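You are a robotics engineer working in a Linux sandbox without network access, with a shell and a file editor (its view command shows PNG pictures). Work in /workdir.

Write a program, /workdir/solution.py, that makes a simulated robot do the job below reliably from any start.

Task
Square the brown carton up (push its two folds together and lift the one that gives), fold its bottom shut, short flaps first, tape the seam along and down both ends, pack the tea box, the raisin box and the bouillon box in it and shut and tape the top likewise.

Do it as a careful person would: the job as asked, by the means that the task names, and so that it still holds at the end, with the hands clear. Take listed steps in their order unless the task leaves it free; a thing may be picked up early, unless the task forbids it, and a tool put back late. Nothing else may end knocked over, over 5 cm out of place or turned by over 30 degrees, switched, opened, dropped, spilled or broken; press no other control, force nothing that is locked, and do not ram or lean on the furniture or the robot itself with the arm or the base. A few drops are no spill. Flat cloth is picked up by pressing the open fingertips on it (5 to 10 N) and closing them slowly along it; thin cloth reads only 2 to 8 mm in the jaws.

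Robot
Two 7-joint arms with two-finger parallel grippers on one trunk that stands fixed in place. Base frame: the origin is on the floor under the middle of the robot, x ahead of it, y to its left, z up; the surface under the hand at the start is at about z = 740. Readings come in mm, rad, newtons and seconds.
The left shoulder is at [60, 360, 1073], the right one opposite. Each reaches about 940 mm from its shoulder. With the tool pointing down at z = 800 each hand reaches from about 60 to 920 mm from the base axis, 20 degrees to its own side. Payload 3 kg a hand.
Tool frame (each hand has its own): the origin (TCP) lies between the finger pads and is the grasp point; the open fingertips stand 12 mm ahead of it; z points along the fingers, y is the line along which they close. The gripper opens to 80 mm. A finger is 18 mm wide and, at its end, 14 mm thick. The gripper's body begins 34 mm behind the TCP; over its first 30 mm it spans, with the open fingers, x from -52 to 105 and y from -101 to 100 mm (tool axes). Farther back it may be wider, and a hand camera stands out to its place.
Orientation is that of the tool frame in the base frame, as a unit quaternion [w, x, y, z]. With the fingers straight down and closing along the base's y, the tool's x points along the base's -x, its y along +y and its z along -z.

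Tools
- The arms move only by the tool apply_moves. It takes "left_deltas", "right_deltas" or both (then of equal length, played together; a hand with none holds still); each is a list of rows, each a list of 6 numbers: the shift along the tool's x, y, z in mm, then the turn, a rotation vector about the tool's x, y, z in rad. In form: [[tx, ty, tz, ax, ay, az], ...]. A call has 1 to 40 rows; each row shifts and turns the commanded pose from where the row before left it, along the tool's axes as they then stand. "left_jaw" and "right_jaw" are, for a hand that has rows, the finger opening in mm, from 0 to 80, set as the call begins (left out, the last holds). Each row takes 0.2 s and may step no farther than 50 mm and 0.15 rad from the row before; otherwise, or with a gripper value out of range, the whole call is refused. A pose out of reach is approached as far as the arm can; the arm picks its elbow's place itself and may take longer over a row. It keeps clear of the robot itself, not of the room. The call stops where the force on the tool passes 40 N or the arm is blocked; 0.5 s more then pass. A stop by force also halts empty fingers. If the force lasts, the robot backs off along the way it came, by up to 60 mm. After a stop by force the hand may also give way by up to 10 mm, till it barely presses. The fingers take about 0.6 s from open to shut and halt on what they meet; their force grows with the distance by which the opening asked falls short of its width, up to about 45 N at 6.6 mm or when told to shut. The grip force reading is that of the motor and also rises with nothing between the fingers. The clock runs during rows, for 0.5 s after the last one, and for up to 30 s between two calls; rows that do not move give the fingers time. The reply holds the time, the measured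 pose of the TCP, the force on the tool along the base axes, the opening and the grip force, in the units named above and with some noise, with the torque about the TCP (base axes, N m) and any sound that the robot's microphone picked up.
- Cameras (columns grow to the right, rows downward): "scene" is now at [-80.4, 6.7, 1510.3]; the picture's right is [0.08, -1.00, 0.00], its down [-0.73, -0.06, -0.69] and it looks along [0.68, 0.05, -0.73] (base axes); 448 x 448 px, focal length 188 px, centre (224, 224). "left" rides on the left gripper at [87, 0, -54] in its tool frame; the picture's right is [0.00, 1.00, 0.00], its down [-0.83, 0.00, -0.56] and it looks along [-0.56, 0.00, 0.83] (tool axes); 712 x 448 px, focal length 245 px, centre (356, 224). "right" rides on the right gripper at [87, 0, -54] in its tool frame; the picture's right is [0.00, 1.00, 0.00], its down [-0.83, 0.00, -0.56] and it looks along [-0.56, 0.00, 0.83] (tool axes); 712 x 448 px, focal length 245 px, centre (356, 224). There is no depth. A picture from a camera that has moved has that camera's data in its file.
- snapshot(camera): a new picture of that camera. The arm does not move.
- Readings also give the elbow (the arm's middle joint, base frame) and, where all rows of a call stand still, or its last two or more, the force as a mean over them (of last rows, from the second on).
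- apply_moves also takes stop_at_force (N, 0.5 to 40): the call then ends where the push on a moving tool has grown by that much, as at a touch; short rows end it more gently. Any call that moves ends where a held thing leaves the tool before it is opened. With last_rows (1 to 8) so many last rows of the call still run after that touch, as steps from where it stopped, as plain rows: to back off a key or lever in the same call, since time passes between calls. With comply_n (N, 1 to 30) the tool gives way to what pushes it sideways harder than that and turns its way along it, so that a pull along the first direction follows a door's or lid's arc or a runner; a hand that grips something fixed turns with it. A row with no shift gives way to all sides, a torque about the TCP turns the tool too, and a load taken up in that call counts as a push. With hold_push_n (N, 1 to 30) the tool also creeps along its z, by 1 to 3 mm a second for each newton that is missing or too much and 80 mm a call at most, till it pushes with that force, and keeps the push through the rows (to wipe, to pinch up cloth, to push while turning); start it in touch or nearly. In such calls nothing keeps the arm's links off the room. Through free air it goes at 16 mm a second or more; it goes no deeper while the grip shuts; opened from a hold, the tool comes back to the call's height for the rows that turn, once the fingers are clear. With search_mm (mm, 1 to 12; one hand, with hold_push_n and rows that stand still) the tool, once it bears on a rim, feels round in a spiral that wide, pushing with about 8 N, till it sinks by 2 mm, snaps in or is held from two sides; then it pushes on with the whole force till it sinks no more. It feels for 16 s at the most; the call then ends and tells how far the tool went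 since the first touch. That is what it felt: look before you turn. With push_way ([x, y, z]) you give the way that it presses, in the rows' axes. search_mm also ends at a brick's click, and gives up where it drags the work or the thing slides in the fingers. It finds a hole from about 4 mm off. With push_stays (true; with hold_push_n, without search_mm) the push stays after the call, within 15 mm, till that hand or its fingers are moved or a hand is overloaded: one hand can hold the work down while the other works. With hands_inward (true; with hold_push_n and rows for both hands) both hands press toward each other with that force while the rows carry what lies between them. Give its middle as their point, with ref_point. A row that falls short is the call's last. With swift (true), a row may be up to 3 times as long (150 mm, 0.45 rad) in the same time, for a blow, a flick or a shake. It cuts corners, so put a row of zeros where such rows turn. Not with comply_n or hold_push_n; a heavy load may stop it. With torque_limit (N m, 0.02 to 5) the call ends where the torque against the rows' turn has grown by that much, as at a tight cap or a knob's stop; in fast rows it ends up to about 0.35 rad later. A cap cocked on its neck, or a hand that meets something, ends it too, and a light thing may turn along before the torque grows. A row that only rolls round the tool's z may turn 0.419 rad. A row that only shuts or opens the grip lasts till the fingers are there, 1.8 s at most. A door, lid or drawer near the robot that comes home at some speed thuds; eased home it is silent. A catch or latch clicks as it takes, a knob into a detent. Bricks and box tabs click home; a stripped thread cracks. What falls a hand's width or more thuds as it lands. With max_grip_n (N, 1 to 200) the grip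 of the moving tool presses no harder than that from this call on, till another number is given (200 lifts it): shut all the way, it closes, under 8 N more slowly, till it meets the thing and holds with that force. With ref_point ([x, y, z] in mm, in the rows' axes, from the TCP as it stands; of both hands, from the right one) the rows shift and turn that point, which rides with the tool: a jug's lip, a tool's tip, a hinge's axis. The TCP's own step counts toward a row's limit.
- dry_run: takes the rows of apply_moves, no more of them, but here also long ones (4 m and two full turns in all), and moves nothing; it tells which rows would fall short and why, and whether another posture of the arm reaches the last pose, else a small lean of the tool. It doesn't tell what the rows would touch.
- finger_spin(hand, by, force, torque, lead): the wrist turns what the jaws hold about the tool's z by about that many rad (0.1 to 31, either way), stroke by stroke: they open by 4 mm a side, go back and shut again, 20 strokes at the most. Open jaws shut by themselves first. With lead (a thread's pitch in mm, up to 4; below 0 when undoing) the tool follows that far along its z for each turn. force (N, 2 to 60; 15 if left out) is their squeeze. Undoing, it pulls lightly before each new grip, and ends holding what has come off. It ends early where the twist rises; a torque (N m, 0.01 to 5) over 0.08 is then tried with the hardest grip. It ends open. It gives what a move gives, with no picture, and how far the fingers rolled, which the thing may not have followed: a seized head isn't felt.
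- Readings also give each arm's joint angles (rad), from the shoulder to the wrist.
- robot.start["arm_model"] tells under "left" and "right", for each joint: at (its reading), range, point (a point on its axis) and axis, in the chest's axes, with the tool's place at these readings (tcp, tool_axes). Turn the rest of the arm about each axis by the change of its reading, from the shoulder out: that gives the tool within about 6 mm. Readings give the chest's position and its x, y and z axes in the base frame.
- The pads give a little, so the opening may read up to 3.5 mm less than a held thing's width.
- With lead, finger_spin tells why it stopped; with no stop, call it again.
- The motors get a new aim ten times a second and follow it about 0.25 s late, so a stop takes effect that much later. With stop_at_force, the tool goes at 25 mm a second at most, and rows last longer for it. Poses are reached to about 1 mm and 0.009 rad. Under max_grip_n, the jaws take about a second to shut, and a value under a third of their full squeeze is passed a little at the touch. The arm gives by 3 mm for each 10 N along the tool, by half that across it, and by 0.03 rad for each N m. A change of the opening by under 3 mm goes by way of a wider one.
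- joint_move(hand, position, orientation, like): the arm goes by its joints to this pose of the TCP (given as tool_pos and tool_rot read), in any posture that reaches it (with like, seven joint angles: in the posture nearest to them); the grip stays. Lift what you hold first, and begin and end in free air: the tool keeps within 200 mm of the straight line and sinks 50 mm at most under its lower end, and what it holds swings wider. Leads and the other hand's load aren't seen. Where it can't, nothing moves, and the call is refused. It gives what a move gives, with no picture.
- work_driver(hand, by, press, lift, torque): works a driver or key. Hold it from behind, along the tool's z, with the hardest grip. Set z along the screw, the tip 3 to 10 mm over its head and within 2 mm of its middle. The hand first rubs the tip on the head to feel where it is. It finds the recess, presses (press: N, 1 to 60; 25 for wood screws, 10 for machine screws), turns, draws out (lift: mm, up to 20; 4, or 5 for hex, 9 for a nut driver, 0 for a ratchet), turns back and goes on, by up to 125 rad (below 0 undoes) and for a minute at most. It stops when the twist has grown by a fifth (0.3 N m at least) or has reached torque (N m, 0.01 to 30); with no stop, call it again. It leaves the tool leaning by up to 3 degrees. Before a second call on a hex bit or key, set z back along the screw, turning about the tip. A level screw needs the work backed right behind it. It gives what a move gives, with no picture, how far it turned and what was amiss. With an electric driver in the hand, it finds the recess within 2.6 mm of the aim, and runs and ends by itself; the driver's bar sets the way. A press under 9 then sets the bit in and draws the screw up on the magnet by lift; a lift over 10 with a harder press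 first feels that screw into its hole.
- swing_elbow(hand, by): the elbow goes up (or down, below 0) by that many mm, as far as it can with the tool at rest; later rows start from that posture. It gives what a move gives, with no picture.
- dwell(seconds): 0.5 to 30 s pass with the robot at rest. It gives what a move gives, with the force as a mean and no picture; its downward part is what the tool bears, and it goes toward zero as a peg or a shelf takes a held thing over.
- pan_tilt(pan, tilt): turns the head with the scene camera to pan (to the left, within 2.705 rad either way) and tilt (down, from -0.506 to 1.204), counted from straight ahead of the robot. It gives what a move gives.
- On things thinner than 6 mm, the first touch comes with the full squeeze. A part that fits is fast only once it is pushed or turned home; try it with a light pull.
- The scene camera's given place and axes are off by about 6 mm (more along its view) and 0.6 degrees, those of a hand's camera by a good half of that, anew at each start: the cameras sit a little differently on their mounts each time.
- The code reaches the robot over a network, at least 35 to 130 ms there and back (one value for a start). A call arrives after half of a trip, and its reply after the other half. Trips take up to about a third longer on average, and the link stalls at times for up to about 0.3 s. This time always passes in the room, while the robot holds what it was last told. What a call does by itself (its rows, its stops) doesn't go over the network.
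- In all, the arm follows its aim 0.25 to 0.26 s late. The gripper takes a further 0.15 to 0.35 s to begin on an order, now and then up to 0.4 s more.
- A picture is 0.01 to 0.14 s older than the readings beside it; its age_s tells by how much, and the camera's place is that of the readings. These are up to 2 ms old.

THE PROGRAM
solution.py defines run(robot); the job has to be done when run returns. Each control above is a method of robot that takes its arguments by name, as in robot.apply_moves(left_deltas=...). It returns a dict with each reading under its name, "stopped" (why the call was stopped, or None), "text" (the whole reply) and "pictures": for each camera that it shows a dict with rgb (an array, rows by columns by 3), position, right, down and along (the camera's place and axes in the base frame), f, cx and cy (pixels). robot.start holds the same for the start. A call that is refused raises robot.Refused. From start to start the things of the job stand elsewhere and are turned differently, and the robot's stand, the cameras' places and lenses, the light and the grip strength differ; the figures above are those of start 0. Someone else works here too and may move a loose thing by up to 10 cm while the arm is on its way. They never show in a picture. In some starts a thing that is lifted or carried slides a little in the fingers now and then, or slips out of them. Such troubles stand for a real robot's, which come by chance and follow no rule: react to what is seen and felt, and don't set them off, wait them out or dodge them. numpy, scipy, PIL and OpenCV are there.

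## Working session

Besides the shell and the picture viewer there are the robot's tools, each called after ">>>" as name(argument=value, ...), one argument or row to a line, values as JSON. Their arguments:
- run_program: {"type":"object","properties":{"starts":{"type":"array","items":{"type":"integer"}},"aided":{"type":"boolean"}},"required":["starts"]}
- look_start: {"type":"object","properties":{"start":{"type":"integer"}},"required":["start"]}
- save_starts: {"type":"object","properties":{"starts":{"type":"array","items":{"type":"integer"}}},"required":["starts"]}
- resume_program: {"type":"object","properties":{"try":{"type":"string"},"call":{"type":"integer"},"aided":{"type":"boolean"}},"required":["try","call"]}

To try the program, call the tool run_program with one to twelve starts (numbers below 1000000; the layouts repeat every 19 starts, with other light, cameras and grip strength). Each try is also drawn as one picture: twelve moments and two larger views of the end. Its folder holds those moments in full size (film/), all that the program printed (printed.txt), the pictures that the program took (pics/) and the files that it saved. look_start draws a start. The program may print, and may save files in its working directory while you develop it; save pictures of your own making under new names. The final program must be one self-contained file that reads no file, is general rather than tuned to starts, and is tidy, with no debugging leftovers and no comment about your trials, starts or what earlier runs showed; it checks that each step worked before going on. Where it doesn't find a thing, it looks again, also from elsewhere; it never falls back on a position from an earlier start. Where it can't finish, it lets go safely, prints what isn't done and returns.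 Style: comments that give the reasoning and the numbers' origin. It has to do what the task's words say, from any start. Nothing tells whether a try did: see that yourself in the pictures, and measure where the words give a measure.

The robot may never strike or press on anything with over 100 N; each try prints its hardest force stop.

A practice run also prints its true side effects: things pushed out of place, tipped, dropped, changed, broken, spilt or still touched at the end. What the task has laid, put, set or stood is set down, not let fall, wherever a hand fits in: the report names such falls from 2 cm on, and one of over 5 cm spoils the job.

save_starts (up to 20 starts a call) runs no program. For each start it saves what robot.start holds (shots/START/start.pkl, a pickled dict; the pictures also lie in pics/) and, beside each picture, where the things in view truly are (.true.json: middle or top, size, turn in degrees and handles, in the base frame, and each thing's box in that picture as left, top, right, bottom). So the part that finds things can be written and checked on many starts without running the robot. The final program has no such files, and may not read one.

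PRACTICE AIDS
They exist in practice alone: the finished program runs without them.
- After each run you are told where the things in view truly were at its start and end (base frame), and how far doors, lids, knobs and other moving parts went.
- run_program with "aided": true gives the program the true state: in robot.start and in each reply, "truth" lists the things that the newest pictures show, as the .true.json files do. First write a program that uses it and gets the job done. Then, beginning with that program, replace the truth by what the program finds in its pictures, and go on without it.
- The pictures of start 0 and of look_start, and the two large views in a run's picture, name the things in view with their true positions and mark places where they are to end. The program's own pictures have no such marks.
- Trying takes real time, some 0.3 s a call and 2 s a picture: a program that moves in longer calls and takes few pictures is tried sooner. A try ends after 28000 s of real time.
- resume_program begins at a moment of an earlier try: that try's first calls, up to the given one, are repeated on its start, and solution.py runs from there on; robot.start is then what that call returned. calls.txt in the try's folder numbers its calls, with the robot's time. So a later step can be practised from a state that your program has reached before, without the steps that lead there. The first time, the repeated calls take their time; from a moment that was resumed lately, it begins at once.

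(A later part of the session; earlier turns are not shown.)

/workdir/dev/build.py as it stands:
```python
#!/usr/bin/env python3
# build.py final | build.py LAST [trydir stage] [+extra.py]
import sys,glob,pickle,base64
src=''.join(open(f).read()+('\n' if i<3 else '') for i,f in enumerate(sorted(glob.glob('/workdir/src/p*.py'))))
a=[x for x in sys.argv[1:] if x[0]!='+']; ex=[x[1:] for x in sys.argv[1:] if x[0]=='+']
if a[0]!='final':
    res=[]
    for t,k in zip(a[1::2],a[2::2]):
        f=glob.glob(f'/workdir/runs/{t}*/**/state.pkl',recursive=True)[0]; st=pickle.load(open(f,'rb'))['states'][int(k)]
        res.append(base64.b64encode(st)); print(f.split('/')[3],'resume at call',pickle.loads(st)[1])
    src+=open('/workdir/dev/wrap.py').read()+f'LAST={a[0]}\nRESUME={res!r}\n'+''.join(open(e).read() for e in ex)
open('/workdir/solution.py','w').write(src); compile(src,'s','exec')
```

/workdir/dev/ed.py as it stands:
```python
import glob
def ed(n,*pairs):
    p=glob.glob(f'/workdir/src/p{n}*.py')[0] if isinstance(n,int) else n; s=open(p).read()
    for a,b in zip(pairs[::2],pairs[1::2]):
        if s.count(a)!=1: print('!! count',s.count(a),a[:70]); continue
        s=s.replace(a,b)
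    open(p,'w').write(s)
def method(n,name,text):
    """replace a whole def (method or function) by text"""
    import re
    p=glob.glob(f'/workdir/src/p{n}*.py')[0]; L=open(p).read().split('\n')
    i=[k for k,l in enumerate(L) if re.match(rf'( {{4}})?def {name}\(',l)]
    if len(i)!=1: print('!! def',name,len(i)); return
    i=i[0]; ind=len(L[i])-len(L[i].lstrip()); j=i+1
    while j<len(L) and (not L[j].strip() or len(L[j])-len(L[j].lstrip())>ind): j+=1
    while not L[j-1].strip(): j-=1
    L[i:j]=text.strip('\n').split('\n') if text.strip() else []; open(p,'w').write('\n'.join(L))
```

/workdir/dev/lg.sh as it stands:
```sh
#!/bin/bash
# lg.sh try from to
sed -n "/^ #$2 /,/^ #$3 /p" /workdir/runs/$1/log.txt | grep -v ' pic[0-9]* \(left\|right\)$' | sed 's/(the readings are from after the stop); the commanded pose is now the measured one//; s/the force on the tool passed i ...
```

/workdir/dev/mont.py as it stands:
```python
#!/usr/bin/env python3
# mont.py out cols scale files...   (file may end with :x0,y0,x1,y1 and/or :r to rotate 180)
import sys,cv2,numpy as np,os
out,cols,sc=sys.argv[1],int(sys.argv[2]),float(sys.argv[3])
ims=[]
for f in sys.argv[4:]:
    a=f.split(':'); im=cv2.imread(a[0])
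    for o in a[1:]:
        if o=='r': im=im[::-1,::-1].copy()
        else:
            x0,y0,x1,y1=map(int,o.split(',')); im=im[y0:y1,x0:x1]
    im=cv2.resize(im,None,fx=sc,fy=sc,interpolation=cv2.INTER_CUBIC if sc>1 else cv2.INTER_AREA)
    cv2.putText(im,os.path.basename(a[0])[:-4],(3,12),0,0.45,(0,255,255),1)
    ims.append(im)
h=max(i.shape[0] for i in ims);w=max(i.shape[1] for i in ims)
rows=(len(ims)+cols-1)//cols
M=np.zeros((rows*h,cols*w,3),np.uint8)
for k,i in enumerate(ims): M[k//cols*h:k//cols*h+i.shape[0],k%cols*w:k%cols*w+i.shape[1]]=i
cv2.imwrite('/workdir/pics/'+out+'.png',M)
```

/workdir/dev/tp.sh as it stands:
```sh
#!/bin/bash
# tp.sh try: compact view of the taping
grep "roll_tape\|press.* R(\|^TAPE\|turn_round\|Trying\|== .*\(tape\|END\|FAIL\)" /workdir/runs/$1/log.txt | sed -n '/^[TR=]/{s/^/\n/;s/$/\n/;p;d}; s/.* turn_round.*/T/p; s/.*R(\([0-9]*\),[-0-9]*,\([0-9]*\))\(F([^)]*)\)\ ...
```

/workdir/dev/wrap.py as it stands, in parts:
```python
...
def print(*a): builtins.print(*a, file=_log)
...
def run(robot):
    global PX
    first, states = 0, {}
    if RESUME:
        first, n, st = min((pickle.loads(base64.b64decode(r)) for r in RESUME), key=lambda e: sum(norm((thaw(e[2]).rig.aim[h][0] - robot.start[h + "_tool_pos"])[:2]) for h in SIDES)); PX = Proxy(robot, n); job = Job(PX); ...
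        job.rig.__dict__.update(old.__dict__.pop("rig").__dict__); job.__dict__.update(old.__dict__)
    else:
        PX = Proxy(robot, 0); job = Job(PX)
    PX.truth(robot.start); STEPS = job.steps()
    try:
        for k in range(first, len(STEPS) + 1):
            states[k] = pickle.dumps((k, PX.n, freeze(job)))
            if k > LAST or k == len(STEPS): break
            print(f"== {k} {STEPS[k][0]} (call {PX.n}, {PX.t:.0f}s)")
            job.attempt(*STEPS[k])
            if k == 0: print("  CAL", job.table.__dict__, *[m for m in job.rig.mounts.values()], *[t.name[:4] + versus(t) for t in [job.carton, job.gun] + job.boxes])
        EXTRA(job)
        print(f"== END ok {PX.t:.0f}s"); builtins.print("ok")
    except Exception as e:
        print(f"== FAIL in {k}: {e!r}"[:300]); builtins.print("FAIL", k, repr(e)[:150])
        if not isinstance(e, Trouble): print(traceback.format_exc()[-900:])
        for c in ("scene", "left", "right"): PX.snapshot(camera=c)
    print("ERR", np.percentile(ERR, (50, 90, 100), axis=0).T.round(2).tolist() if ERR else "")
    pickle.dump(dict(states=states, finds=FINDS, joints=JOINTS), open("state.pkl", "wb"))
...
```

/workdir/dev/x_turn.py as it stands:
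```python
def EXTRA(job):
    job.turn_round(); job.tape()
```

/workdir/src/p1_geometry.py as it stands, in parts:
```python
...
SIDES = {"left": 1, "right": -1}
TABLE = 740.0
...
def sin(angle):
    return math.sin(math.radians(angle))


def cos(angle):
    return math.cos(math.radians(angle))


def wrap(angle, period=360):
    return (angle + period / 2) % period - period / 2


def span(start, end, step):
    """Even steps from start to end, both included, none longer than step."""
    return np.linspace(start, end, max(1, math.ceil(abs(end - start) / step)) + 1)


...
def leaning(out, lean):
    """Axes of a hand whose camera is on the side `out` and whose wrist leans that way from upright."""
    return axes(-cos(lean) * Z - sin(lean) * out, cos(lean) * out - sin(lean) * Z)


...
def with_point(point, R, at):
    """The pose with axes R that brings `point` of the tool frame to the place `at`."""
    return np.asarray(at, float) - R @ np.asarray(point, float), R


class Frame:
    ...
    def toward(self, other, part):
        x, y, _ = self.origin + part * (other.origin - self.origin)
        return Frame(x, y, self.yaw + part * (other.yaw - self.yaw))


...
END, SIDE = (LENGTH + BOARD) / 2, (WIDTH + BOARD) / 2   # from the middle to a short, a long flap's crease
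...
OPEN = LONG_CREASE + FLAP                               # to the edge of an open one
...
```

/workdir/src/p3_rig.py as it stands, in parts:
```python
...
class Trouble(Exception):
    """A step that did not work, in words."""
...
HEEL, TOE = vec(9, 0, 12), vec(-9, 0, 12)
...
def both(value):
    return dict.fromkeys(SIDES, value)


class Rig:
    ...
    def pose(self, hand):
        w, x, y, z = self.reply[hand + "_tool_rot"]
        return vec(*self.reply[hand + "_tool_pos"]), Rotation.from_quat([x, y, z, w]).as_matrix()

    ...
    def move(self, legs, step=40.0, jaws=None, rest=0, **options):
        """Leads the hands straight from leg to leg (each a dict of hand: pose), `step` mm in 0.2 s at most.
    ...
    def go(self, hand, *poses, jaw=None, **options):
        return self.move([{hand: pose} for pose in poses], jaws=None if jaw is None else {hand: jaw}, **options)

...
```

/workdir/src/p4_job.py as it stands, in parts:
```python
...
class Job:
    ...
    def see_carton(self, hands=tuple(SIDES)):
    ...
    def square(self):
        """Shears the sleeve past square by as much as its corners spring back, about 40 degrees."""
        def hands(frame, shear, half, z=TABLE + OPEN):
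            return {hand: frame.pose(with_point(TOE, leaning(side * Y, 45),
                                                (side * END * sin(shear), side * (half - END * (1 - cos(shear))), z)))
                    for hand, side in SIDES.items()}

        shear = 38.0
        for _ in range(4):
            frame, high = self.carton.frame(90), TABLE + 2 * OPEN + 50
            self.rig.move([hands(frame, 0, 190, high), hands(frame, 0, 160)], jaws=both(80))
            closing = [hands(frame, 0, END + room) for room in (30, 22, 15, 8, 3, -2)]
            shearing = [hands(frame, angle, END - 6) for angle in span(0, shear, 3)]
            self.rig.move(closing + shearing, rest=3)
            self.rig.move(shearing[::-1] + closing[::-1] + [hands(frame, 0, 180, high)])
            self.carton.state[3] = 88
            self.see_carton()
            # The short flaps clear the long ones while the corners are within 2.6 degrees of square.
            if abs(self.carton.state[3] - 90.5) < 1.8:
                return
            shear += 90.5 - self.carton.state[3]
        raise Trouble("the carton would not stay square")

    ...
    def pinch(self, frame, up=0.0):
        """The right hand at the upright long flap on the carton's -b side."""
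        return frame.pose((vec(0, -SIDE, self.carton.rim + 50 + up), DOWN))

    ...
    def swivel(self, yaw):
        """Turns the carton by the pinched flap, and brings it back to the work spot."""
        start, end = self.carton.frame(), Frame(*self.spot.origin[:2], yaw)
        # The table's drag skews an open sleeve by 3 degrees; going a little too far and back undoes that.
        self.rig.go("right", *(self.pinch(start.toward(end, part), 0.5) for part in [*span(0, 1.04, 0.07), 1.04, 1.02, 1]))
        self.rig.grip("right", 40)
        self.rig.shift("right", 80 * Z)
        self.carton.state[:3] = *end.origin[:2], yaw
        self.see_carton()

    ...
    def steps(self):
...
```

```bash
cd /workdir && for s in 50 57 62 67 68 70 72 73; do echo "## $s $(grep -h CAL runs/063_start$s/log.txt | cut -c1-24)"; grep -h " open_up " runs/063_start$s/log.txt | sed -n 3,5p | cut -c1-170; done; cat dev/pic.py
```

```text
## 50   CAL {'front': 528.0, '
 #34 56s open_up L(644,92,754)w61 R(649,-305,758)w60
 #35 61s open_up L(644,81,755)F(0,18,3)w61 R(649,-293,780)F(1,-18,2)w60 | carton(646,-33,742)y-89 LW=10 
 #36 69s open_up L(642,56,778)w61 R(645,-149,904)F(0,1,4)w60 | carton(645,-97,742)y-89 LW=108 
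## 57   CAL {'front': 528.0, '
 #63 106s open_up L(643,98,755)w60 R(642,-298,758)w60
 #64 111s open_up L(645,88,755)F(-1,19,3)w60 R(642,-286,779)F(1,-19,2)w60 | carton(645,-26,742)y-91 LW=10 
 #65 119s open_up L(642,56,777)w60 R(642,-148,904)F(1,0,6)w60 | carton(642,-103,742)y-90 LW=108 
## 62   CAL {'front': 532.0, '
 #55 92s open_up L(647,96,754)w60 R(646,-302,759)w60
 #56 97s open_up L(650,84,754)F(0,20,2)w60 R(646,-289,780)F(-1,-19,1)w60 | carton(646,-30,742)y-90 LW=10 
 #57 106s open_up L(648,56,777)w60 R(646,-150,905)F(-1,1,4)w60 | carton(644,-103,742)y-90 LW=107 
## 67   CAL {'front': 528.0, '
 #56 97s open_up L(644,99,754)w60 R(644,-299,758)w60
 #57 102s open_up L(646,88,754)F(0,20,1)w60 R(645,-286,780)F(-1,-20,3)w60 | carton(645,-26,742)y-90 LW=10 
 #58 110s open_up L(644,56,777)w60 R(645,-149,905)F(0,1,4)w60 | carton(645,-101,742)y-90 LW=108 
## 68   CAL {'front': 578.0, '
 #62 102s open_up L(686,99,754)w60 R(696,-298,760)w60
 #63 107s open_up L(689,88,754)F(-2,19,3)w60 R(696,-285,780)F(0,-18,2)w60 | carton(690,-26,742)y-89 LW=10 
 #64 115s open_up L(686,56,777)w60 R(691,-149,905)F(1,0,4)w60 | carton(689,-102,742)y-89 LW=108 
## 70   CAL {'front': 534.0, '
 #55 90s open_up L(652,100,754)w60 R(651,-298,759)w60
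 #56 95s open_up L(654,88,754)F(-1,19,1)w60 R(651,-286,780)F(1,-17,1)w60 | carton(652,-26,742)y-91 LW=10 
 #57 103s open_up L(652,55,778)w60 R(652,-152,905)F(-2,1,4)w60 | carton(650,-93,742)y-91 LW=108 
## 72   CAL {'front': 528.0, '
 #63 110s open_up L(634,98,758)w60 R(643,-301,759)w60
 #64 115s open_up L(637,86,756)F(-2,22,5)w60 R(643,-289,778)F(2,-20,1)w60 | carton(638,-27,747)y-89t3 
 #65 123s open_up L(634,56,777)w60 R(639,-150,904)F(-3,0,5)w60 | carton(637,-102,742)y-89 LW=108 
## 73   CAL {'front': 530.0, '
 #62 104s open_up L(655,96,754)w60 R(634,-300,761)w60
 #63 108s open_up L(656,85,755)F(1,19,0)w60 R(634,-287,781)F(-1,-20,3)w60 | carton(649,-28,742)y-93 LW=10 
 #64 117s open_up L(657,54,778)w60 R(645,-150,906)F(0,0,4)w60 | carton(647,-97,742)y-94 LW=106 
#!/usr/bin/env python3
# pic.py try fn [k]: files of the pictures taken in function fn
import sys,glob,re
d=glob.glob(f'/workdir/runs/{sys.argv[1]}')[0]; L=open(d+'/log.txt').read()
pics=[p for p in sorted(glob.glob(d+'/pics/*.png')) if '/000_' not in p]
total=max(int(x) for x in re.findall(r' pic(\d+) ',L)); pics=pics[-total:]
fs=[pics[int(n)-1] for n in re.findall(rf's {sys.argv[2]} pic(\d+) ',L)]
print(*(eval('fs[%s]'%sys.argv[3]) if len(sys.argv)>3 else fs))
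```

```bash
cd /workdir && dev/tp.sh 063_start62 | cut -c1-700; dev/tp.sh 063_start73 | cut -c1-700
```

```text
 == 8 tape the bottom (call 104, 214s)
819,1055(0,-5) 800,1056(4,-4) 796,1056(3,-5) 792,1056(4,-4)w23 789,1056(4,-4)w23 741,1113(4,0)w25 740,1115(3,1)w25 739,1117(0,3) 682,1117(1,3) 554,1117(0,3) 354,959(-6,-5) 354,959(-6,-4) 354,926(-6,-3)w23 357,925(-6,-4)w23 328,925(1,-4)w23 386,1050(0,-4) 365,1050(0,-5)snap 538,1157(0,-4)
TAPE [0.58, 0.52, 0.56, 0.59, 0.56, 0.53, 0.47] [0.05, 0.61]
T T T T T T T T T T T T 814,1055(0,-4) 794,1054(3,-4) 790,1056(3,-4) 786,1055(3,-5)w23 738,1112(4,-1)w24 738,1114(4,-2)w24 737,1116(2,1)w24 736,1118 737,1118(0,7) 679,1118(1,7) 680,1118(1,7) 549,1117(2,8) 548,1118(0,3) 348,960(-5,-4)w23 348,960(-4,-5)w23 351,960(-7,-4)w24 353,926(-6,-4)w24 324,926(0,-4)w24 381,1052(1,-3)w23 360,1052(0,-4)w23snap 536,1156(0,-4)
TAPE [0.58, 0.55, 0.53, 0.56, 0.56, 0.52, 0.48] [0.33, 0.6]
 == 19 tape the top (call 336, 742s)
818,978(0,-4) 798,980(4,-5) 794,980(4,-4)w23 790,980(4,-4)w23 785,979(4,-5)w23 738,1036(4,-1)w25 737,1039(3,-2)w25 737,1040(2,-2)w25 737,1044 736,1044(0,9) 737,1044(0,8) 736,1044(0,5) 680,1043(1,6) 680,1043(0,6) 552,1043(1,7) 552,1043 552,1043(0,5) 350,887(-8,-3)w23 350,887(-9,-3)w23 352,854(-7,-5)w23snap 324,854(0,-4)w23 381,979(0,-4) 360,978(0,-5)snap 539,1082(1,-5)
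TAPE [0.54, 0.5, 0.54, 0.55, 0.54, 0.5, 0.44] [0.36, 0.65]
 == END ok 856s

 == 8 tape the bottom (call 109, 220s)
816,1055(0,-3) 795,1056(3,-4) 792,1056(4,-4) 788,1056(5,-4)w23 739,1113(5,0)w24 740,1115(3,-1)w24 739,1116(2,1)w24 739,1118 739,1118(-1,6) 683,1118(2,6) 683,1118(0,6) 551,1118(0,8) 551,1118(1,2) 551,1118(1,3) 350,961(-7,-4)w23 350,961(-6,-4)w23 351,926(-7,-4)w23 322,927(0,-4)w23 379,1052(0,-4) 359,1051(0,-4)snap 535,1157(-1,-4)
TAPE [0.64, 0.62, 0.55, 0.59, 0.58, 0.55, 0.52] [0.09, 0.55]
T T T T T T T T T T T T 813,1054(2,-5) 794,1055(3,-4) 789,1055(4,-4) 785,1055(4,-4)w23 738,1112(5,-2)w24 738,1114(4,-1)w24 737,1115(2,-2)w24 736,1118 736,1118(0,6) 678,1118(1,6) 679,1118(1,8) 549,1117(2,8) 548,1118 548,1118 548,1118(-1,6) 547,1117(0,4) 348,959(-6,-3)w23 348,959(-7,-4)w23 348,925(-6,-4)w23 320,926(0,-4)w23 376,1050(0,-4) 356,1050(1,-4)snap 537,1156(0,-4)
TAPE [0.64, 0.61, 0.56, 0.6, 0.59, 0.57, 0.53] [0.43, 0.55]
 == 19 tape the top (call 339, 718s)
676,1099(0,-5) 812,981(-1,-4) 792,982(3,-5) 788,982(3,-5)w23 785,982(4,-4)w23 737,1037(4,-1)w25 737,1040(2,-1)w25 736,1042w25 735,1045 736,1045(0,8) 679,1045(2,9) 679,1045(1,3) 678,1045(0,4) 679,1045(-1,5) 547,1044(1,6) 547,1044(1,5) 345,887(-6,-3)w23 345,887(-7,-4)w23 348,886(-7,-4)w24 348,853(-6,-4)w24snap 351,852(-6,-3)w24 355,852(-7,-4)w26 327,854(0,-4)w26 383,978(0,-4)w24 364,978(0,-4)w24snap 537,1083(0,-4)
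TAPE [0.64, 0.61, 0.54, 0.59, 0.59, 0.56, 0.54] [0.41, 0.43]
 == END ok 832s
```

```bash
cd /workdir && python3 dev/mont.py m 2 1 $(python3 dev/pic.py 063_start62 taped 0:3:2) $(python3 dev/pic.py 063_start73 taped 0:3:2)
```

```text
(no output)
```

View /workdir/pics/m.png

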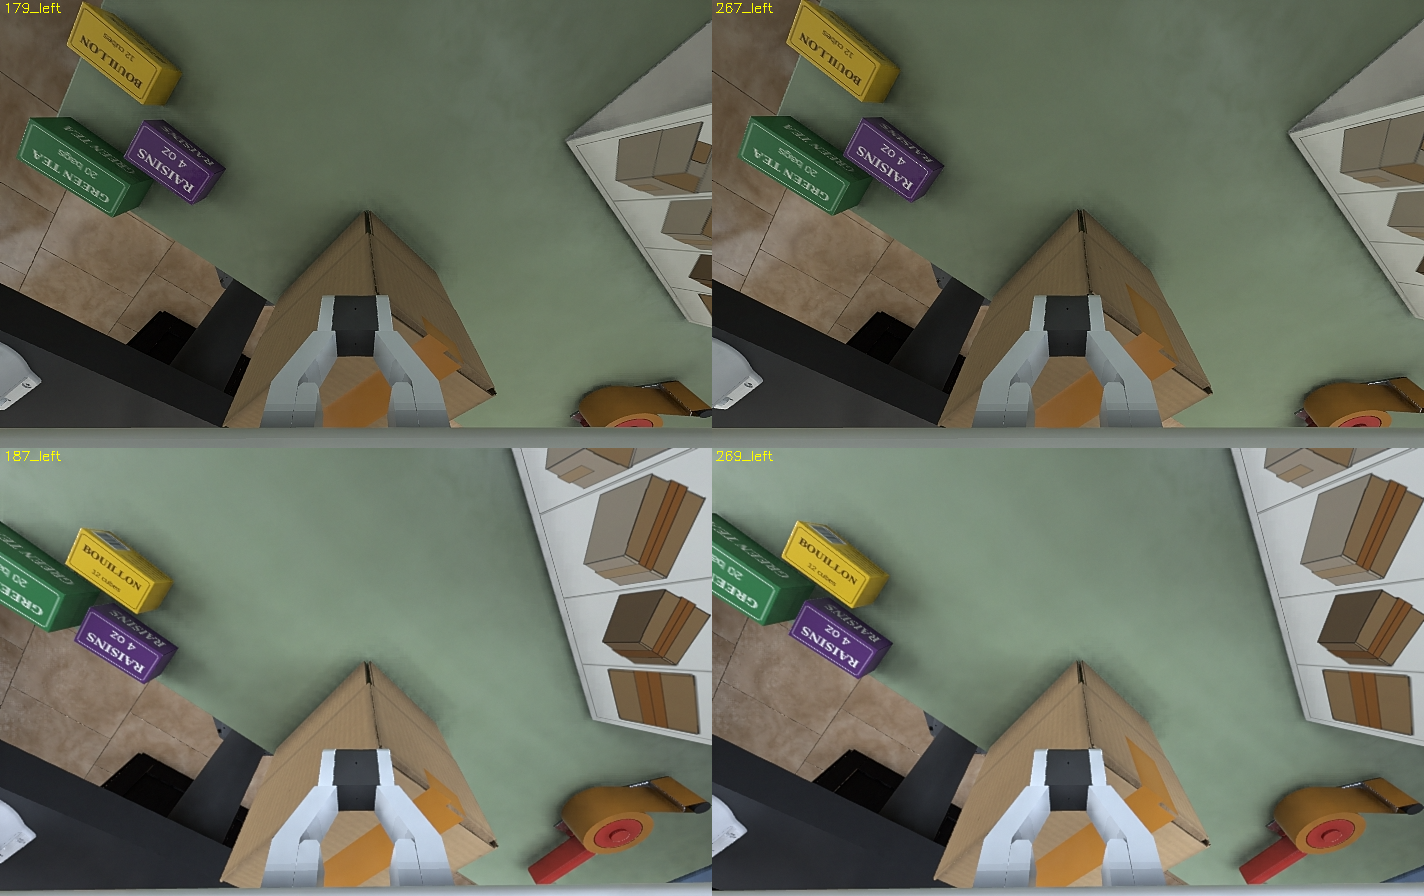

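```bash
cd /workdir && dev/lg.sh 063_start75 112 166 200 | grep -v "see_carton\|unwind" | cut -c1-190
```

```text
 #112 204s stand_up L(693,23,819)w50 R(691,-302,821)w50
 #113 206s stand_up L(695,-9,823)F(-4,16,10)w50 R(693,-262,822)F(2,-11,4)w51 | LW=79 
 #114 214s stand_up L(678,95,872)F(0,13,-1)w50 R(677,-152,871)F(1,-13,-1)w50 | LW=91 
 #115 215s stand_up L(677,95,867)F(0,13,0)w50 R(678,-151,866)F(0,-13,-2)w50
 #116 219s stand_up L(675,178,1045)w50 R(676,-236,1044)w50 | LW=80 
  FIND#119 carton ok q[0.85] (670,-31,92,81,1,2,1,0) err(0.9 -0.6 0.4)
== 4 square it (call 119, 220s)
 #120 224s square L(661,142,868)w80 R(678,-205,867)w80
 #121 230s square L(735,67,869)F(3,4,2)w80 R(606,-127,869)F(-2,-4,-1)w80 | carton(595,-32,866)y-131t90 LW=134 
 #122 236s square L(664,163,1044)w80 R(681,-227,1045)w80 | carton(594,-30,866)y-92t90 LW=91 
  FIND#125 carton ok q[0.84] (671,-31,89,92,1,1,1,-1) err(0.2 -0.4 0.6)
== 5 fold the bottom's short flaps (call 125, 238s)
 #126 241s fold_short_flaps L(685,147,982)w0 R(677,-209,983)w0
 #127 248s fold_short_flaps L(684,36,919)F(2,1,5)w0 R(679,-98,918)F(-1,-2,5)w0 | carton(595,-26,866)y-93t90 Lb=111 Rb=113 
 #128 251s fold_short_flaps L(686,125,1105)w0 R(676,-186,1101)w0 | carton(594,-26,866)y-93t90 Rb=60 Lb=59 Ft=2 
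  FIND#131 carton ok q[0.85] (672,-32,87,89,61,60,-1,1) err(1.4 -1.2 0.4)
== 6 turn the bottom's seam ahead (call 131, 253s)
 #132 256s pinch_flap R(747,-35,1020)w50
 #133 259s pinch_flap R(748,-36,967)w50
 #134 261s pinch_flap R(748,-36,966)w3 | carton(594,-25,866)y-93t90 Ft=2 
 #135 265s swivel R(675,-107,967)w3 | carton(684,46,866)y180t90 LW=87 
 #136 266s swivel R(675,-107,967)w40 | carton(684,45,866)y180t90 
 #137 268s swivel R(675,-104,1046)w40
  FIND#141 carton ok q[0.81] (680,-33,0,86,61,60,0,0) err(-0.1 -1.3 0.4)
== 7 fold the bottom's long flaps (call 141, 272s)
 #142 275s fold_long_flaps L(680,-11,1040)w80 R(681,-151,989)w80
 #143 277s fold_long_flaps L(680,-10,929)F(-2,0,4)w79 | carton(695,46,866)y179t90 Rb=89 Lb=89 
 #144 283s fold_long_flaps R(681,-69,946)F(1,0,7)w80 | carton(695,47,866)y179t90 Bb=74 
 #145 284s fold_long_flaps L(677,-9,1040)w80 R(681,-70,946)F(2,0,6)w80 | carton(695,46,866)y179t90 Lb=88 
 #146 286s fold_long_flaps R(681,-68,933)F(-2,1,15)w80 | Bb=90 Lb=90 
 #147 288s fold_long_flaps L(646,116,990)w80 R(681,-67,933)F(-4,0,18)w80
 #148 293s fold_long_flaps L(644,2,941)F(-2,-1,6)w80 R(681,-68,933)F(-3,0,16)w80 | carton(696,46,866)y179t90 Fb=81 
 #149 296s fold_long_flaps L(635,-30,933)F(-4,5,16)w80 R(681,-69,933)F(1,-3,16)w80 | carton(696,44,866)y179t90 Fb=90 Bt=2 
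 #150 298s fold_long_flaps L(635,-32,933)F(-1,1,18)w80 R(610,-172,1104)w80 | carton(696,43,866)y179t90 
  FIND#153 carton ok q[0.87] (692,-32,-2,88,91,90,91,89) err(1.1 2.1 -1.3)
== 8 tape the bottom (call 153, 301s)
 #154 305s hover L(636,-32,933)F(-3,2,18)w80 R(804,-674,932)w80 | carton(696,42,866)y179t90 
  FIND#155 tape gun ok q[1.0] (834,-638,31,0) err(1.8 0.1 -0.2)
 #156 307s take L(636,-32,933)F(-2,0,17)w80 R(809,-674,812)w38 | carton(696,43,866)y179t90 
 #157 310s take L(636,-32,933)F(-2,0,17)w80 R(808,-675,770)F(1,1,2)w38
 #158 311s take L(636,-32,933)F(-2,1,16)w80 R(807,-675,770)F(0,0,2)w22 | gun(833,-639,769)y31 
 #159 313s take L(636,-32,933)F(-2,0,17)w80 R(805,-672,947)F(0,0,-5)w22 | gun(830,-637,946)y31 
 #160 318s fetch_gun L(636,-31,933)F(-2,0,16)w80 R(723,-33,1171)F(0,-2,-5)w22 | gun(758,-33,1145)y-2t90 
 #161 321s roll_tape L(636,-32,933)F(0,1,17)w80 R(854,-38,1130)F(0,0,-4)w22 | carton(696,42,866)y179t90 gun(872,-37,1091)y-15t90  >> right hand out of reach, approached as far as the arm can
Trying again to tape the bottom: a pose is out of reach
 #162 322s let_go L(636,-32,933)F(-1,1,18)w80 R(853,-37,1139)F(0,0,-5)w22 | carton(696,43,866)y179t90 gun(871,-37,1099)y-16t90  >> right hand out of reach, approached as far as the arm can: 
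 #163 323s let_go L(636,-32,933)F(0,1,18)w80 | gun(870,-38,1100)y-20t90 
== FAIL in 8: Trouble('a pose is out of reach')
 #164 323s run pic45 scene
```

```bash
cd /workdir && for s in 50 57 62 67 68 70 72 73 75; do echo "$s: $(awk '/^== 4 /,/^== 8 /' runs/063_start$s/log.txt | grep FIND | sed 's/.*] (\([-0-9]*,[-0-9]*,[-0-9]*,[-0-9]*\).*/(\1)/' | tr '\n' ' ') | $(awk '/^== 4 /,/^== 8 /' runs/063_start$s/log.txt | grep 'LW=' | sed 's/ #[0-9]* [0-9]*s \([a-z_]\{1,7\}\).*LW=\([0-9]*\).*/\1:\2/' | tr '\n' ' ')"; done; grep -h "fold_long_flaps" runs/063_start68/log.txt | head -9 | cut -c1-150
```

```text
50: (641,-29,91,89) (642,-27,90,89) (645,-31,0,87) (651,-32,-1,89)  | square:131 square:89 pinch_f:88 
57: (634,-32,90,92) (635,-34,89,88) (649,-32,1,87) (650,-31,-1,88)  | square:134 square:91 fold_sh:88 
62: (639,-30,89,92) (640,-30,89,89) (649,-30,0,88) (651,-31,-1,89)  | square:133 square:90 pinch_f:88 
67: (639,-28,88,91) (639,-28,88,89) (647,-31,0,87) (657,-28,-1,88)  | square:134 square:91 pinch_f:87 
68: (664,-27,89,91) (665,-27,88,89) (673,-30,0,87) (672,-32,-1,88)  | square:132 square:90 fold_sh:88 
70: (644,-28,90,91) (646,-27,89,87) (650,-30,0,88) (652,-30,-1,88)  | square:132 square:90 fold_sh:88 
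72: (638,-27,88,90) (640,-28,88,89) (649,-31,0,87) (647,-31,-2,88)  | square:133 square:90 pinch_f:88 
73: (641,-33,88,90) (642,-32,87,89) (647,-30,0,87) (648,-31,-1,89)  | square:133 square:90 swivel:87 
75: (671,-31,89,92) (672,-32,87,89) (680,-33,0,86) (692,-32,-2,88)  | square:134 square:91 swivel:87 
 #100 193s fold_long_flaps L(674,-8,1040)w79 R(674,-153,985)w80
 #101 196s fold_long_flaps L(672,-8,928)F(1,1,4)w80 | carton(677,46,866)y180t90 Rb=91 Lb=90 
 #102 201s fold_long_flaps R(674,-65,943)F(1,0,6)w80 | carton(676,46,866)y-180t90 Bb=78 
 #103 202s fold_long_flaps L(673,-6,1040)w80 R(674,-65,943)F(0,1,6)w80 | Lb=88 
 #104 204s fold_long_flaps R(674,-64,933)F(-2,0,16)w80 | Bb=90 Lb=90 
 #105 207s fold_long_flaps L(637,116,987)w80 R(674,-64,933)F(-3,1,17)w80
 #106 212s fold_long_flaps L(639,4,941)F(2,-2,5)w80 R(674,-63,933)F(-2,1,17)w80 | carton(676,47,866)y-180t90 Fb=80 
 #107 214s fold_long_flaps L(628,-28,933)F(2,1,13)w80 R(674,-65,933)F(-3,-2,16)w79 | carton(676,45,866)y-180t90 Fb=90 
 #108 216s fold_long_flaps L(628,-28,933)F(1,0,14)w80 R(605,-172,1107)w80 | Bt=2 
```

```bash
cd /workdir && python3 - <<'E'
import sys; sys.path.insert(0,'dev')
from ed import *
ed('/workdir/dev/wrap.py','''print(f"== {k} {STEPS[k][0]} (call {PX.n}, {PX.t:.0f}s)")''','''print(f"== {k} {STEPS[k][0]} (call {PX.n}, {PX.t:.0f}s) corner", PX.T.get("brown carton left wall", {}).get("now"))''')
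ed(4,'shear = 38.0','shear = 43.0',
'''        # The table's drag skews an open sleeve by 3 degrees; going a little too far and back undoes that.
        self.rig.go("right", *(self.pinch(start.toward(end, part), 0.5) for part in [*span(0, 1.04, 0.07), 1.04, 1.02, 1]))''',
'''        self.rig.go("right", *(self.pinch(start.toward(end, part), 0.5) for part in span(0, 1, 0.07)))''')
E
python3 dev/build.py 10 063_start68 4
```

```text
063_start68 resume at call 78
```

>>> resume_program(
  try="063_start68",
  call=78,
  aided=true,
)

```text
start 68: the program ran to its end; ended at 264 s after 51 calls; force stops 0; side effects: none; picture: runs/064_start68/film.png
truly, at the start (base frame, mm): brown carton middle [687.0, -156.0, 742.0], turned -70.0 degrees; tea box middle [723.0, 234.0, 760.0], turned 23.0 degrees; brown carton inside top [645.0, -171.0, 818.0], turned -70.0 degrees; raisin box middle [677.0, 65.0, 755.0], turned 135.0 degrees; bouillon box middle [847.0, 206.0, 756.0], turned -61.0 degrees; brown carton front bottom flap middle [604.0, -185.0, 742.0], turned to 0.0 degrees (shut 90.0, open 0.0); brown carton left bottom flap middle [597.0, -156.0, 748.0], turned to 0.0 degrees (shut 90.0, open 0.0); brown carton back bottom flap middle [654.0, -327.0, 751.0], turned to 0.0 degrees (shut 90.0, open 0.0); brown carton left wall middle [677.0, -127.0, 748.0], turned to 2.0 degrees (shut 90.0, open 0.0); brown carton back wall middle [737.0, -297.0, 751.0], turned to 178.0 degrees (shut 90.0, open 0.0); brown carton left top flap middle [757.0, -99.0, 748.0], turned to 0.0 degrees (shut 90.0, open 0.0); brown carton front top flap middle [771.0, -126.0, 742.0], turned to 0.0 degrees (shut 90.0, open 0.0); brown carton back top flap middle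 [821.0, -267.0, 751.0], turned to 0.0 degrees (shut 90.0, open 0.0); red tape gun middle [804.0, -525.0, 769.0], turned 11.0 degrees
truly, at the end (base frame, mm): brown carton middle [574.0, 30.0, 866.0], turned -130.0 degrees; tea box middle [623.0, 315.0, 760.0], turned -90.0 degrees; brown carton inside top [633.0, -18.0, 911.0], turned -130.0 degrees; raisin box middle [620.0, 418.0, 755.0], turned 90.0 degrees; bouillon box middle [696.0, 420.0, 756.0], turned -90.0 degrees; brown carton left bottom flap middle [707.0, 72.0, 951.0], turned to 0.0 degrees (shut 90.0, open 0.0); brown carton right bottom flap middle [571.0, -93.0, 951.0], turned to -0.0 degrees (shut 90.0, open 0.0); brown carton left wall middle [707.0, 72.0, 866.0], turned to 97.6 degrees (shut 90.0, open 0.0); brown carton right wall middle [571.0, -93.0, 866.0], turned to 97.6 degrees (shut 90.0, open 0.0); brown carton back bottom flap middle [704.0, -51.0, 955.0], turned to 0.0 degrees (shut 90.0, open 0.0); brown carton front bottom flap middle [574.0, 30.0, 955.0], turned to 0.1 degrees (shut 90.0, open 0.0); brown carton back wall middle [704.0, -51.0, 866.0], turned to 82.4 degrees (shut 90.0, open 0.0); brown carton left top flap middle [707.0, 72.0, 782.0], turned to 0.0 degrees (shut 90.0, open 0.0); brown carton right top flap middle [571.0, -93.0, 782.0], turned to 0.0 degrees (shut 90.0, open 0.0); brown carton back top flap middle [704.0, -51.0, 778.0], turned to 1.2 degrees (shut 90.0, open 0.0); brown carton front top flap middle [574.0, 30.0, 778.0], turned to 0.6 degrees (shut 90.0, open 0.0)
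truly, parts that move: brown carton front bottom flap turns from 90 (shut) to 0 (open) degrees: 0 at the start, 0 to 0.1 on the way, 0.1 at the end; brown carton left bottom flap turns from 90 (shut) to 0 (open) degrees: 0 at the start, 0 to 0 on the way, 0 at the end; brown carton back bottom flap turns from 90 (shut) to 0 (open) degrees: 0 at the start, 0 to 0 on the way, 0 at the end; brown carton left wall turns from 90 (shut) to 0 (open) degrees: 2 at the start, 2 to 135 on the way, 97.6 at the end; brown carton back wall turns from 90 (shut) to 0 (open) degrees: 178 at the start, 45 to 178 on the way, 82.4 at the end; brown carton left top flap turns from 90 (shut) to 0 (open) degrees: 0 at the start, 0 to 0 on the way, 0 at the end; brown carton front top flap turns from 90 (shut) to 0 (open) degrees: 0 at the start, 0 to 1.4 on the way, 0.6 at the end; brown carton back top flap turns from 90 (shut) to 0 (open) degrees: 0 at the start, -1 to 1.3 on the way, 1.2 at the end
FAIL 4 Trouble('a pose is out of reach')
```

```bash
cd /workdir && grep "^==\|FIND.*carton\|square" runs/064_start68/log.txt | cut -c1-150
```

```text
== 4 square it (call 78, 0s) corner 79.3
 #79 148s square L(655,149,868)w80 R(676,-204,869)w80
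 #80 153s square L(736,67,869)F(2,7,1)w80 R(597,-122,869)F(-1,-7,1)w79 | carton(591,-27,866)y-135t90 LW=135 
 #81 159s square L(655,166,1045)w80 R(675,-222,1045)w80 | carton(588,-30,866)y-92t90 LW=93 
  FIND#84 carton ok q[0.94] (665,-27,88,93,1,0,-2,0) err(0.4 1.3 -0.1)
 #85 164s square L(669,146,867)w80 R(659,-202,867)w80
 #86 169s square L(739,64,868)F(1,4,1)w80 R(593,-116,869)F(-1,-3,0)w80 | carton(588,-22,866)y-137t90 LW=135 
 #87 175s square L(673,171,1044)w80 R(658,-222,1044)w80 | carton(587,-23,866)y-98t90 LW=95 
  FIND#90 carton ok q[0.86] (665,-26,82,95,1,0,1,0) err(1.0 1.3 -0.1)
 #91 180s square L(688,149,867)w80 R(640,-199,868)w80
 #92 185s square L(739,61,869)F(2,1,-1)w79 R(589,-112,869)F(-2,-3,-1)w80 | carton(581,-13,866)y-141t90 LW=132 
 #93 191s square L(691,166,1044)F(1,1,-1)w80 R(639,-217,1046)w80 | carton(581,-13,866)y-105t90 LW=96 
  FIND#96 carton ok q[0.86] (658,-23,75,95,1,-2,0,1) err(1.1 1.5 0.3)
 #97 196s square L(700,142,867)w80 R(614,-193,869)w80
 #98 201s square L(740,66,870)F(7,7,0)w80 R(578,-110,867)F(-6,-7,-1)w80 | carton(583,-2,866)y-138t90 LW=124 
 #99 206s square L(709,166,1044)F(1,-1,1)w80 R(608,-212,1044)w80 | carton(580,-3,866)y-107t90 LW=93 
  FIND#102 carton ok q[0.84] (656,-21,72,93,0,-3,0,1) err(1.5 0.8 -0.8)
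Trying again to square it: the carton would not stay square
  FIND#106 carton ok q[0.83] (656,-21,72,93,0,-3,-1,1) err(1.7 1.2 -0.9)
 #107 214s square L(709,146,869)w80 R(602,-187,867)w80
 #108 220s square L(753,44,869)F(4,6,0)w80 R(558,-84,870)F(-5,-7,-1)w80 | carton(582,11,867)y-156t90 LW=135 
 #109 226s square L(715,164,1043)w80 R(596,-208,1044)w80 | carton(579,4,866)y-114t90 LW=96 
  FIND#112 carton ok q[0.84] (653,-18,66,96,0,-2,0,1) err(1.2 1.3 -0.4)
 #113 231s square L(724,140,868)w80 R(580,-175,870)w80
 #114 236s square L(751,40,870)F(2,1,0)w79 R(553,-76,870)F(-2,-2,-1)w80 | carton(577,17,866)y-159t90 LW=134 
 #115 242s square L(734,158,1044)w80 R(570,-196,1045)w80 | carton(574,16,866)y-122t90 LW=97 
  FIND#118 carton ok q[0.83] (644,-14,58,97,1,-3,-6,0) err(-0.1 1.7 0.0)
 #119 248s square L(738,135,869)w80 R(552,-164,868)w80
 #120 252s square L(748,46,872)F(10,5,1)w80 R(541,-71,867)F(-10,-5,0)w80 | carton(579,29,866)y-157t90 LW=125 
 #121 258s square L(749,151,1043)w80 R(542,-176,1046)w80 | carton(574,30,866)y-130t90 LW=98 
  FIND#124 carton ok q[0.81] (640,-9,51,97,0,-3,-9,-2) err(0.7 1.6 0.6)
 #125 263s square L(758,146,1050)w80 R(509,-167,1045)w80 >> left hand out of reach, approached as far as the arm can: row 9 (row 9: the arm is stretch
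Trying again to square it: a pose is out of reach
== FAIL in 4: Trouble('a pose is out of reach')
```

```bash
cd /workdir && python3 - <<'E'
import sys; sys.path.insert(0,'dev')
from ed import *
method(4,'square','''
    def shear(self, by):
        """Pushes the end walls of the standing sleeve past each other, and brings it back to the work spot."""
        def hands(frame, angle, half, z=TABLE + OPEN):
            return {hand: frame.pose(with_point(TOE, leaning(side * Y, 45),
                                                (side * END * sin(angle), side * (half - END * (1 - cos(angle))), z)))
                    for hand, side in SIDES.items()}

        frame, spot, high, rooms = self.carton.frame(90), self.spot, TABLE + 2 * OPEN + 50, (30, 22, 15, 8, 3, -2)
        self.rig.move([hands(frame, 0, 190, high), hands(frame, 0, 160)], jaws=both(80))
        self.rig.move([hands(frame, 0, END + room) for room in rooms]
                      + [hands(frame, angle, END - 6) for angle in span(0, by, 3)], rest=3)
        self.rig.move([hands(spot.toward(frame, angle / by), angle, END - 6) for angle in span(by, 0, 3)]
                      + [hands(spot, 0, END + room) for room in rooms[::-1]] + [hands(spot, 0, 180, high)])
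        self.carton.state[:4] = *spot.origin[:2], 90, 90
        self.see_carton()

    def square(self):
        """Shears the sleeve past square by as much as its corners spring back, about 40 degrees."""
        for _ in range(4):
            self.shear(39 if self.carton.state[3] < 90 else -33)
            # Within 3 degrees of square the short flaps slide down between the long ones.
            if abs(self.carton.state[3] - 90.5) < 3:
                return
        raise Trouble("the carton would not stay square")
''')
open('dev/x_sq.py','w').write('''def EXTRA(job):
    for k, (name, step) in list(enumerate(job.steps()))[4:8]:
        if k == 4:
            for a in (39, 43, 43): job.shear(a)
        print("==", k, name); step(); print("corner", PX.T["brown carton left wall"]["now"])
''')
E
python3 dev/build.py 3 063_start68 4 +dev/x_sq.py
```

```text
063_start68 resume at call 78
```

>>> resume_program(
  try="063_start68",
  call=78,
  aided=true,
)

```text
start 68: the program ran to its end; ended at 258 s after 45 calls; force stops 0; side effects: none; picture: runs/065_start68/film.png
truly, at the start (base frame, mm): brown carton middle [687.0, -156.0, 742.0], turned -70.0 degrees; tea box middle [723.0, 234.0, 760.0], turned 23.0 degrees; brown carton inside top [645.0, -171.0, 818.0], turned -70.0 degrees; raisin box middle [677.0, 65.0, 755.0], turned 135.0 degrees; bouillon box middle [847.0, 206.0, 756.0], turned -61.0 degrees; brown carton front bottom flap middle [604.0, -185.0, 742.0], turned to 0.0 degrees (shut 90.0, open 0.0); brown carton left bottom flap middle [597.0, -156.0, 748.0], turned to 0.0 degrees (shut 90.0, open 0.0); brown carton back bottom flap middle [654.0, -327.0, 751.0], turned to 0.0 degrees (shut 90.0, open 0.0); brown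 carton left wall middle [677.0, -127.0, 748.0], turned to 2.0 degrees (shut 90.0, open 0.0); brown carton back wall middle [737.0, -297.0, 751.0], turned to 178.0 degrees (shut 90.0, open 0.0); brown carton left top flap middle [757.0, -99.0, 748.0], turned to 0.0 degrees (shut 90.0, open 0.0); brown carton front top flap middle [771.0, -126.0, 742.0], turned to 0.0 degrees (shut 90.0, open 0.0); brown carton back top flap middle [821.0, -267.0, 751.0], turned to 0.0 degrees (shut 90.0, open 0.0); red tape gun middle [804.0, -525.0, 769.0], turned 11.0 degrees
truly, at the end (base frame, mm): brown carton middle [591.0, -30.0, 866.0], turned -97.0 degrees; tea box middle [623.0, 315.0, 760.0], turned -90.0 degrees; brown carton inside top [667.0, -39.0, 911.0], turned -97.0 degrees; raisin box middle [620.0, 418.0, 755.0], turned 90.0 degrees; bouillon box middle [696.0, 420.0, 756.0], turned -90.0 degrees; brown carton right bottom flap middle [656.0, -136.0, 951.0], turned to -0.0 degrees (shut 90.0, open 0.0); brown carton left bottom flap middle [680.0, 76.0, 951.0], turned to 0.0 degrees (shut 90.0, open 0.0); brown carton front bottom flap middle [591.0, -30.0, 955.0], turned to 0.1 degrees (shut 90.0, open 0.0); brown carton right wall middle [656.0, -136.0, 866.0], turned to 96.9 degrees (shut 90.0, open 0.0); brown carton back bottom flap middle [745.0, -30.0, 955.0], turned to 0.0 degrees (shut 90.0, open 0.0); brown carton left wall middle [680.0, 76.0, 866.0], turned to 96.9 degrees (shut 90.0, open 0.0); brown carton back wall middle [745.0, -30.0, 866.0], turned to 83.1 degrees (shut 90.0, open 0.0); brown carton right top flap middle [656.0, -136.0, 782.0], turned to 0.0 degrees (shut 90.0, open 0.0); brown carton left top flap middle [680.0, 76.0, 782.0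], turned to 0.0 degrees (shut 90.0, open 0.0); brown carton front top flap middle [592.0, -30.0, 778.0], turned to 0.5 degrees (shut 90.0, open 0.0); brown carton back top flap middle [745.0, -29.0, 778.0], turned to 0.4 degrees (shut 90.0, open 0.0)
truly, parts that move: brown carton front bottom flap turns from 90 (shut) to 0 (open) degrees: 0 at the start, 0 to 0.1 on the way, 0.1 at the end; brown carton left bottom flap turns from 90 (shut) to 0 (open) degrees: 0 at the start, 0 to 0 on the way, 0 at the end; brown carton back bottom flap turns from 90 (shut) to 0 (open) degrees: 0 at the start, 0 to 0 on the way, 0 at the end; brown carton left wall turns from 90 (shut) to 0 (open) degrees: 2 at the start, 2 to 135 on the way, 96.9 at the end; brown carton back wall turns from 90 (shut) to 0 (open) degrees: 178 at the start, 45 to 178 on the way, 83.1 at the end; brown carton left top flap turns from 90 (shut) to 0 (open) degrees: 0 at the start, 0 to 0 on the way, 0 at the end; brown carton front top flap turns from 90 (shut) to 0 (open) degrees: 0 at the start, -0.4 to 1.1 on the way, 0.5 at the end; brown carton back top flap turns from 90 (shut) to 0 (open) degrees: 0 at the start, -0.4 to 1.4 on the way, 0.4 at the end
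FAIL 4 Trouble('the carton would not stay square')
```

```bash
cd /workdir && grep "^==\|FIND.*carton\|shear.*LW\|^corner" runs/065_start68/log.txt | cut -c1-150
```

```text
 #80 153s shear L(729,70,868)F(1,3,1)w80 R(602,-126,869)F(-1,-4,1)w80 | carton(588,-30,866)y-131t90 LW=134 
 #81 159s shear L(670,165,1043)w80 R(668,-223,1045)w80 | carton(592,-26,866)y-94t90 LW=91 
  FIND#84 carton ok q[0.9] (670,-29,86,92,1,0,-2,2) err(0.6 0.6 -0.4)
 #86 171s shear L(750,57,869)F(4,6,1)w80 R(591,-113,869)F(-1,-7,0)w80 | carton(594,-18,866)y-142t90 LW=135 
 #87 177s shear L(669,167,1044)w80 R(669,-223,1044)w80 | carton(590,-28,866)y-97t90 LW=95 
  FIND#90 carton ok q[0.89] (668,-29,83,96,1,0,0,1) err(1.0 0.8 0.1)
 #92 188s shear L(753,51,871)F(3,6,0)w79 R(585,-109,868)F(-2,-7,1)w80 | carton(585,-9,867)y-148t90 LW=135 
 #93 194s shear L(670,163,1045)w80 R(672,-225,1047)w80 | carton(582,-29,866)y-98t90 LW=97 
  FIND#96 carton ok q[0.76] (660,-29,82,97,1,0,7,0) err(0.6 0.6 -0.2)
== 4 square it
 #98 204s shear L(617,77,870)F(-1,3,0)w80 R(703,-137,867)F(1,-3,1)w80 | carton(583,-20,866)y-59t90 LW=51 
 #99 209s shear L(671,166,1045)w80 R(668,-225,1045)w80 | carton(590,-30,866)y-80t90 LW=80 
  FIND#102 carton ok q[0.85] (668,-30,100,80,1,0,0,1) err(0.9 0.1 0.1)
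 #104 219s shear L(720,74,869)F(2,3,-1)w80 R(617,-133,867)F(-1,-2,0)w80 | carton(592,-42,866)y-125t90 LW=135 
 #105 225s shear L(668,166,1046)w80 R(670,-225,1043)w80 | carton(593,-31,866)y-97t90 LW=97 
  FIND#108 carton ok q[0.88] (670,-29,83,97,0,0,1,2) err(0.2 0.9 -0.3)
 #110 234s shear L(624,78,867)F(-1,4,0)w80 R(716,-137,868)F(2,-4,1)w80 | carton(595,-21,866)y-59t90 LW=52 
 #111 240s shear L(671,164,1043)w80 R(668,-224,1044)w80 | carton(595,-30,866)y-80t90 LW=80 
  FIND#114 carton ok q[0.86] (673,-29,100,80,1,0,-1,1) err(0.6 0.8 -0.4)
 #116 251s shear L(723,74,868)F(1,2,1)w80 R(623,-133,866)F(-1,-3,-1)w80 | carton(596,-41,866)y-125t90 LW=134 
 #117 256s shear L(669,166,1044)w80 R(671,-223,1044)w80 | carton(591,-30,866)y-97t90 LW=97 
  FIND#120 carton ok q[0.9] (669,-29,83,97,1,0,1,2) err(1.4 1.2 -0.2)
== FAIL in 4: Trouble('the carton would not stay square')
```

```bash
cd /workdir && python3 - <<'E'
import sys; sys.path.insert(0,'dev')
from ed import *
method(4,'square','''
    def square(self):
        """Shears the sleeve past square by as much as its corners spring back: about 40 degrees, less on the way back."""
        shears = {"open": 38.0, "back": -22.0}
        for _ in range(4):
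            way = "open" if self.carton.state[3] < 90 else "back"
            self.shear(shears[way])
            # Within 3 degrees of square the short flaps slide down between the long ones.
            skew = self.carton.state[3] - 90.5
            if abs(skew) < 3:
                return
            shears[way] -= skew
        raise Trouble("the carton would not stay square")
''')
E
python3 dev/build.py 3 063_start68 4 +dev/x_sq.py
```

```text
063_start68 resume at call 78
```

>>> resume_program(
  try="063_start68",
  call=78,
  aided=true,
)

```text
start 68: the program ran to its end; ended at 266 s after 51 calls; force stops 0; side effects: carton back bottom is still touched; carton front bottom is still touched; picture: runs/066_start68/film.png
truly, at the start (base frame, mm): brown carton middle [687.0, -156.0, 742.0], turned -70.0 degrees; tea box middle [723.0, 234.0, 760.0], turned 23.0 degrees; brown carton inside top [645.0, -171.0, 818.0], turned -70.0 degrees; raisin box middle [677.0, 65.0, 755.0], turned 135.0 degrees; bouillon box middle [847.0, 206.0, 756.0], turned -61.0 degrees; brown carton front bottom flap middle [604.0, -185.0, 742.0], turned to 0.0 degrees (shut 90.0, open 0.0); brown carton left bottom flap middle [597.0, -156.0, 748.0], turned to 0.0 degrees (shut 90.0, open 0.0); brown carton back bottom flap middle [654.0, -327.0, 751.0], turned to 0.0 degrees (shut 90.0, open 0.0); brown carton left wall middle [677.0, -127.0, 748.0], turned to 2.0 degrees (shut 90.0, open 0.0); brown carton back wall middle [737.0, -297.0, 751.0], turned to 178.0 degrees (shut 90.0, open 0.0); brown carton left top flap middle [757.0, -99.0, 748.0], turned to 0.0 degrees (shut 90.0, open 0.0); brown carton front top flap middle [771.0, -126.0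, 742.0], turned to 0.0 degrees (shut 90.0, open 0.0); brown carton back top flap middle [821.0, -267.0, 751.0], turned to 0.0 degrees (shut 90.0, open 0.0); red tape gun middle [804.0, -525.0, 769.0], turned 11.0 degrees
truly, at the end (base frame, mm): brown carton middle [674.0, 42.0, 866.0], turned 180.0 degrees; tea box middle [623.0, 315.0, 760.0], turned -90.0 degrees; brown carton inside top [674.0, -35.0, 911.0], turned 180.0 degrees; raisin box middle [620.0, 418.0, 755.0], turned 90.0 degrees; bouillon box middle [696.0, 420.0, 756.0], turned -90.0 degrees; brown carton right bottom flap middle [603.0, -35.0, 913.0], turned to 90.0 degrees (shut 90.0, open 0.0); brown carton front bottom flap middle [674.0, 4.0, 917.0], turned to 90.3 degrees (shut 90.0, open 0.0); brown carton back bottom flap middle [669.0, -73.0, 917.0], turned to 90.3 degrees (shut 90.0, open 0.0); brown carton right wall middle [565.0, -34.0, 866.0], turned to 88.2 degrees (shut 90.0, open 0.0); brown carton back wall middle [669.0, -111.0, 866.0], turned to 91.8 degrees (shut 90.0, open 0.0); brown carton left bottom flap middle [740.0, -34.0, 913.0], turned to 90.0 degrees (shut 90.0, open 0.0); brown carton right top flap middle [565.0, -34.0, 781.0], turned to 0.0 degrees (shut 90.0, open 0.0); brown carton front top flap middle [674.0, 43.0, 778.0], turned to -1.4 degrees (shut 90.0, open 0.0); brown carton back top flap middle [669.0, -109.0, 778.0], turned to 3.4 degrees (shut 90.0, open 0.0)
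truly, parts that move: brown carton front bottom flap turns from 90 (shut) to 0 (open) degrees: 0 at the start, 0 to 90.3 on the way, 90.3 at the end; brown carton left bottom flap turns from 90 (shut) to 0 (open) degrees: 0 at the start, 0 to 113.9 on the way, 90 at the end; brown carton back bottom flap turns from 90 (shut) to 0 (open) degrees: 0 at the start, -0.4 to 90.3 on the way, 90.3 at the end; brown carton left wall turns from 90 (shut) to 0 (open) degrees: 2 at the start, 2 to 135 on the way, 88.5 at the end; brown carton back wall turns from 90 (shut) to 0 (open) degrees: 178 at the start, 45 to 178 on the way, 91.8 at the end; brown carton left top flap turns from 90 (shut) to 0 (open) degrees: 0 at the start, 0 to 0 on the way, 0 at the end; brown carton front top flap turns from 90 (shut) to 0 (open) degrees: 0 at the start, -1.4 to 1.1 on the way, -1.4 at the end; brown carton back top flap turns from 90 (shut) to 0 (open) degrees: 0 at the start, -0.8 to 3.4 on the way, 3.4 at the end
ok
```

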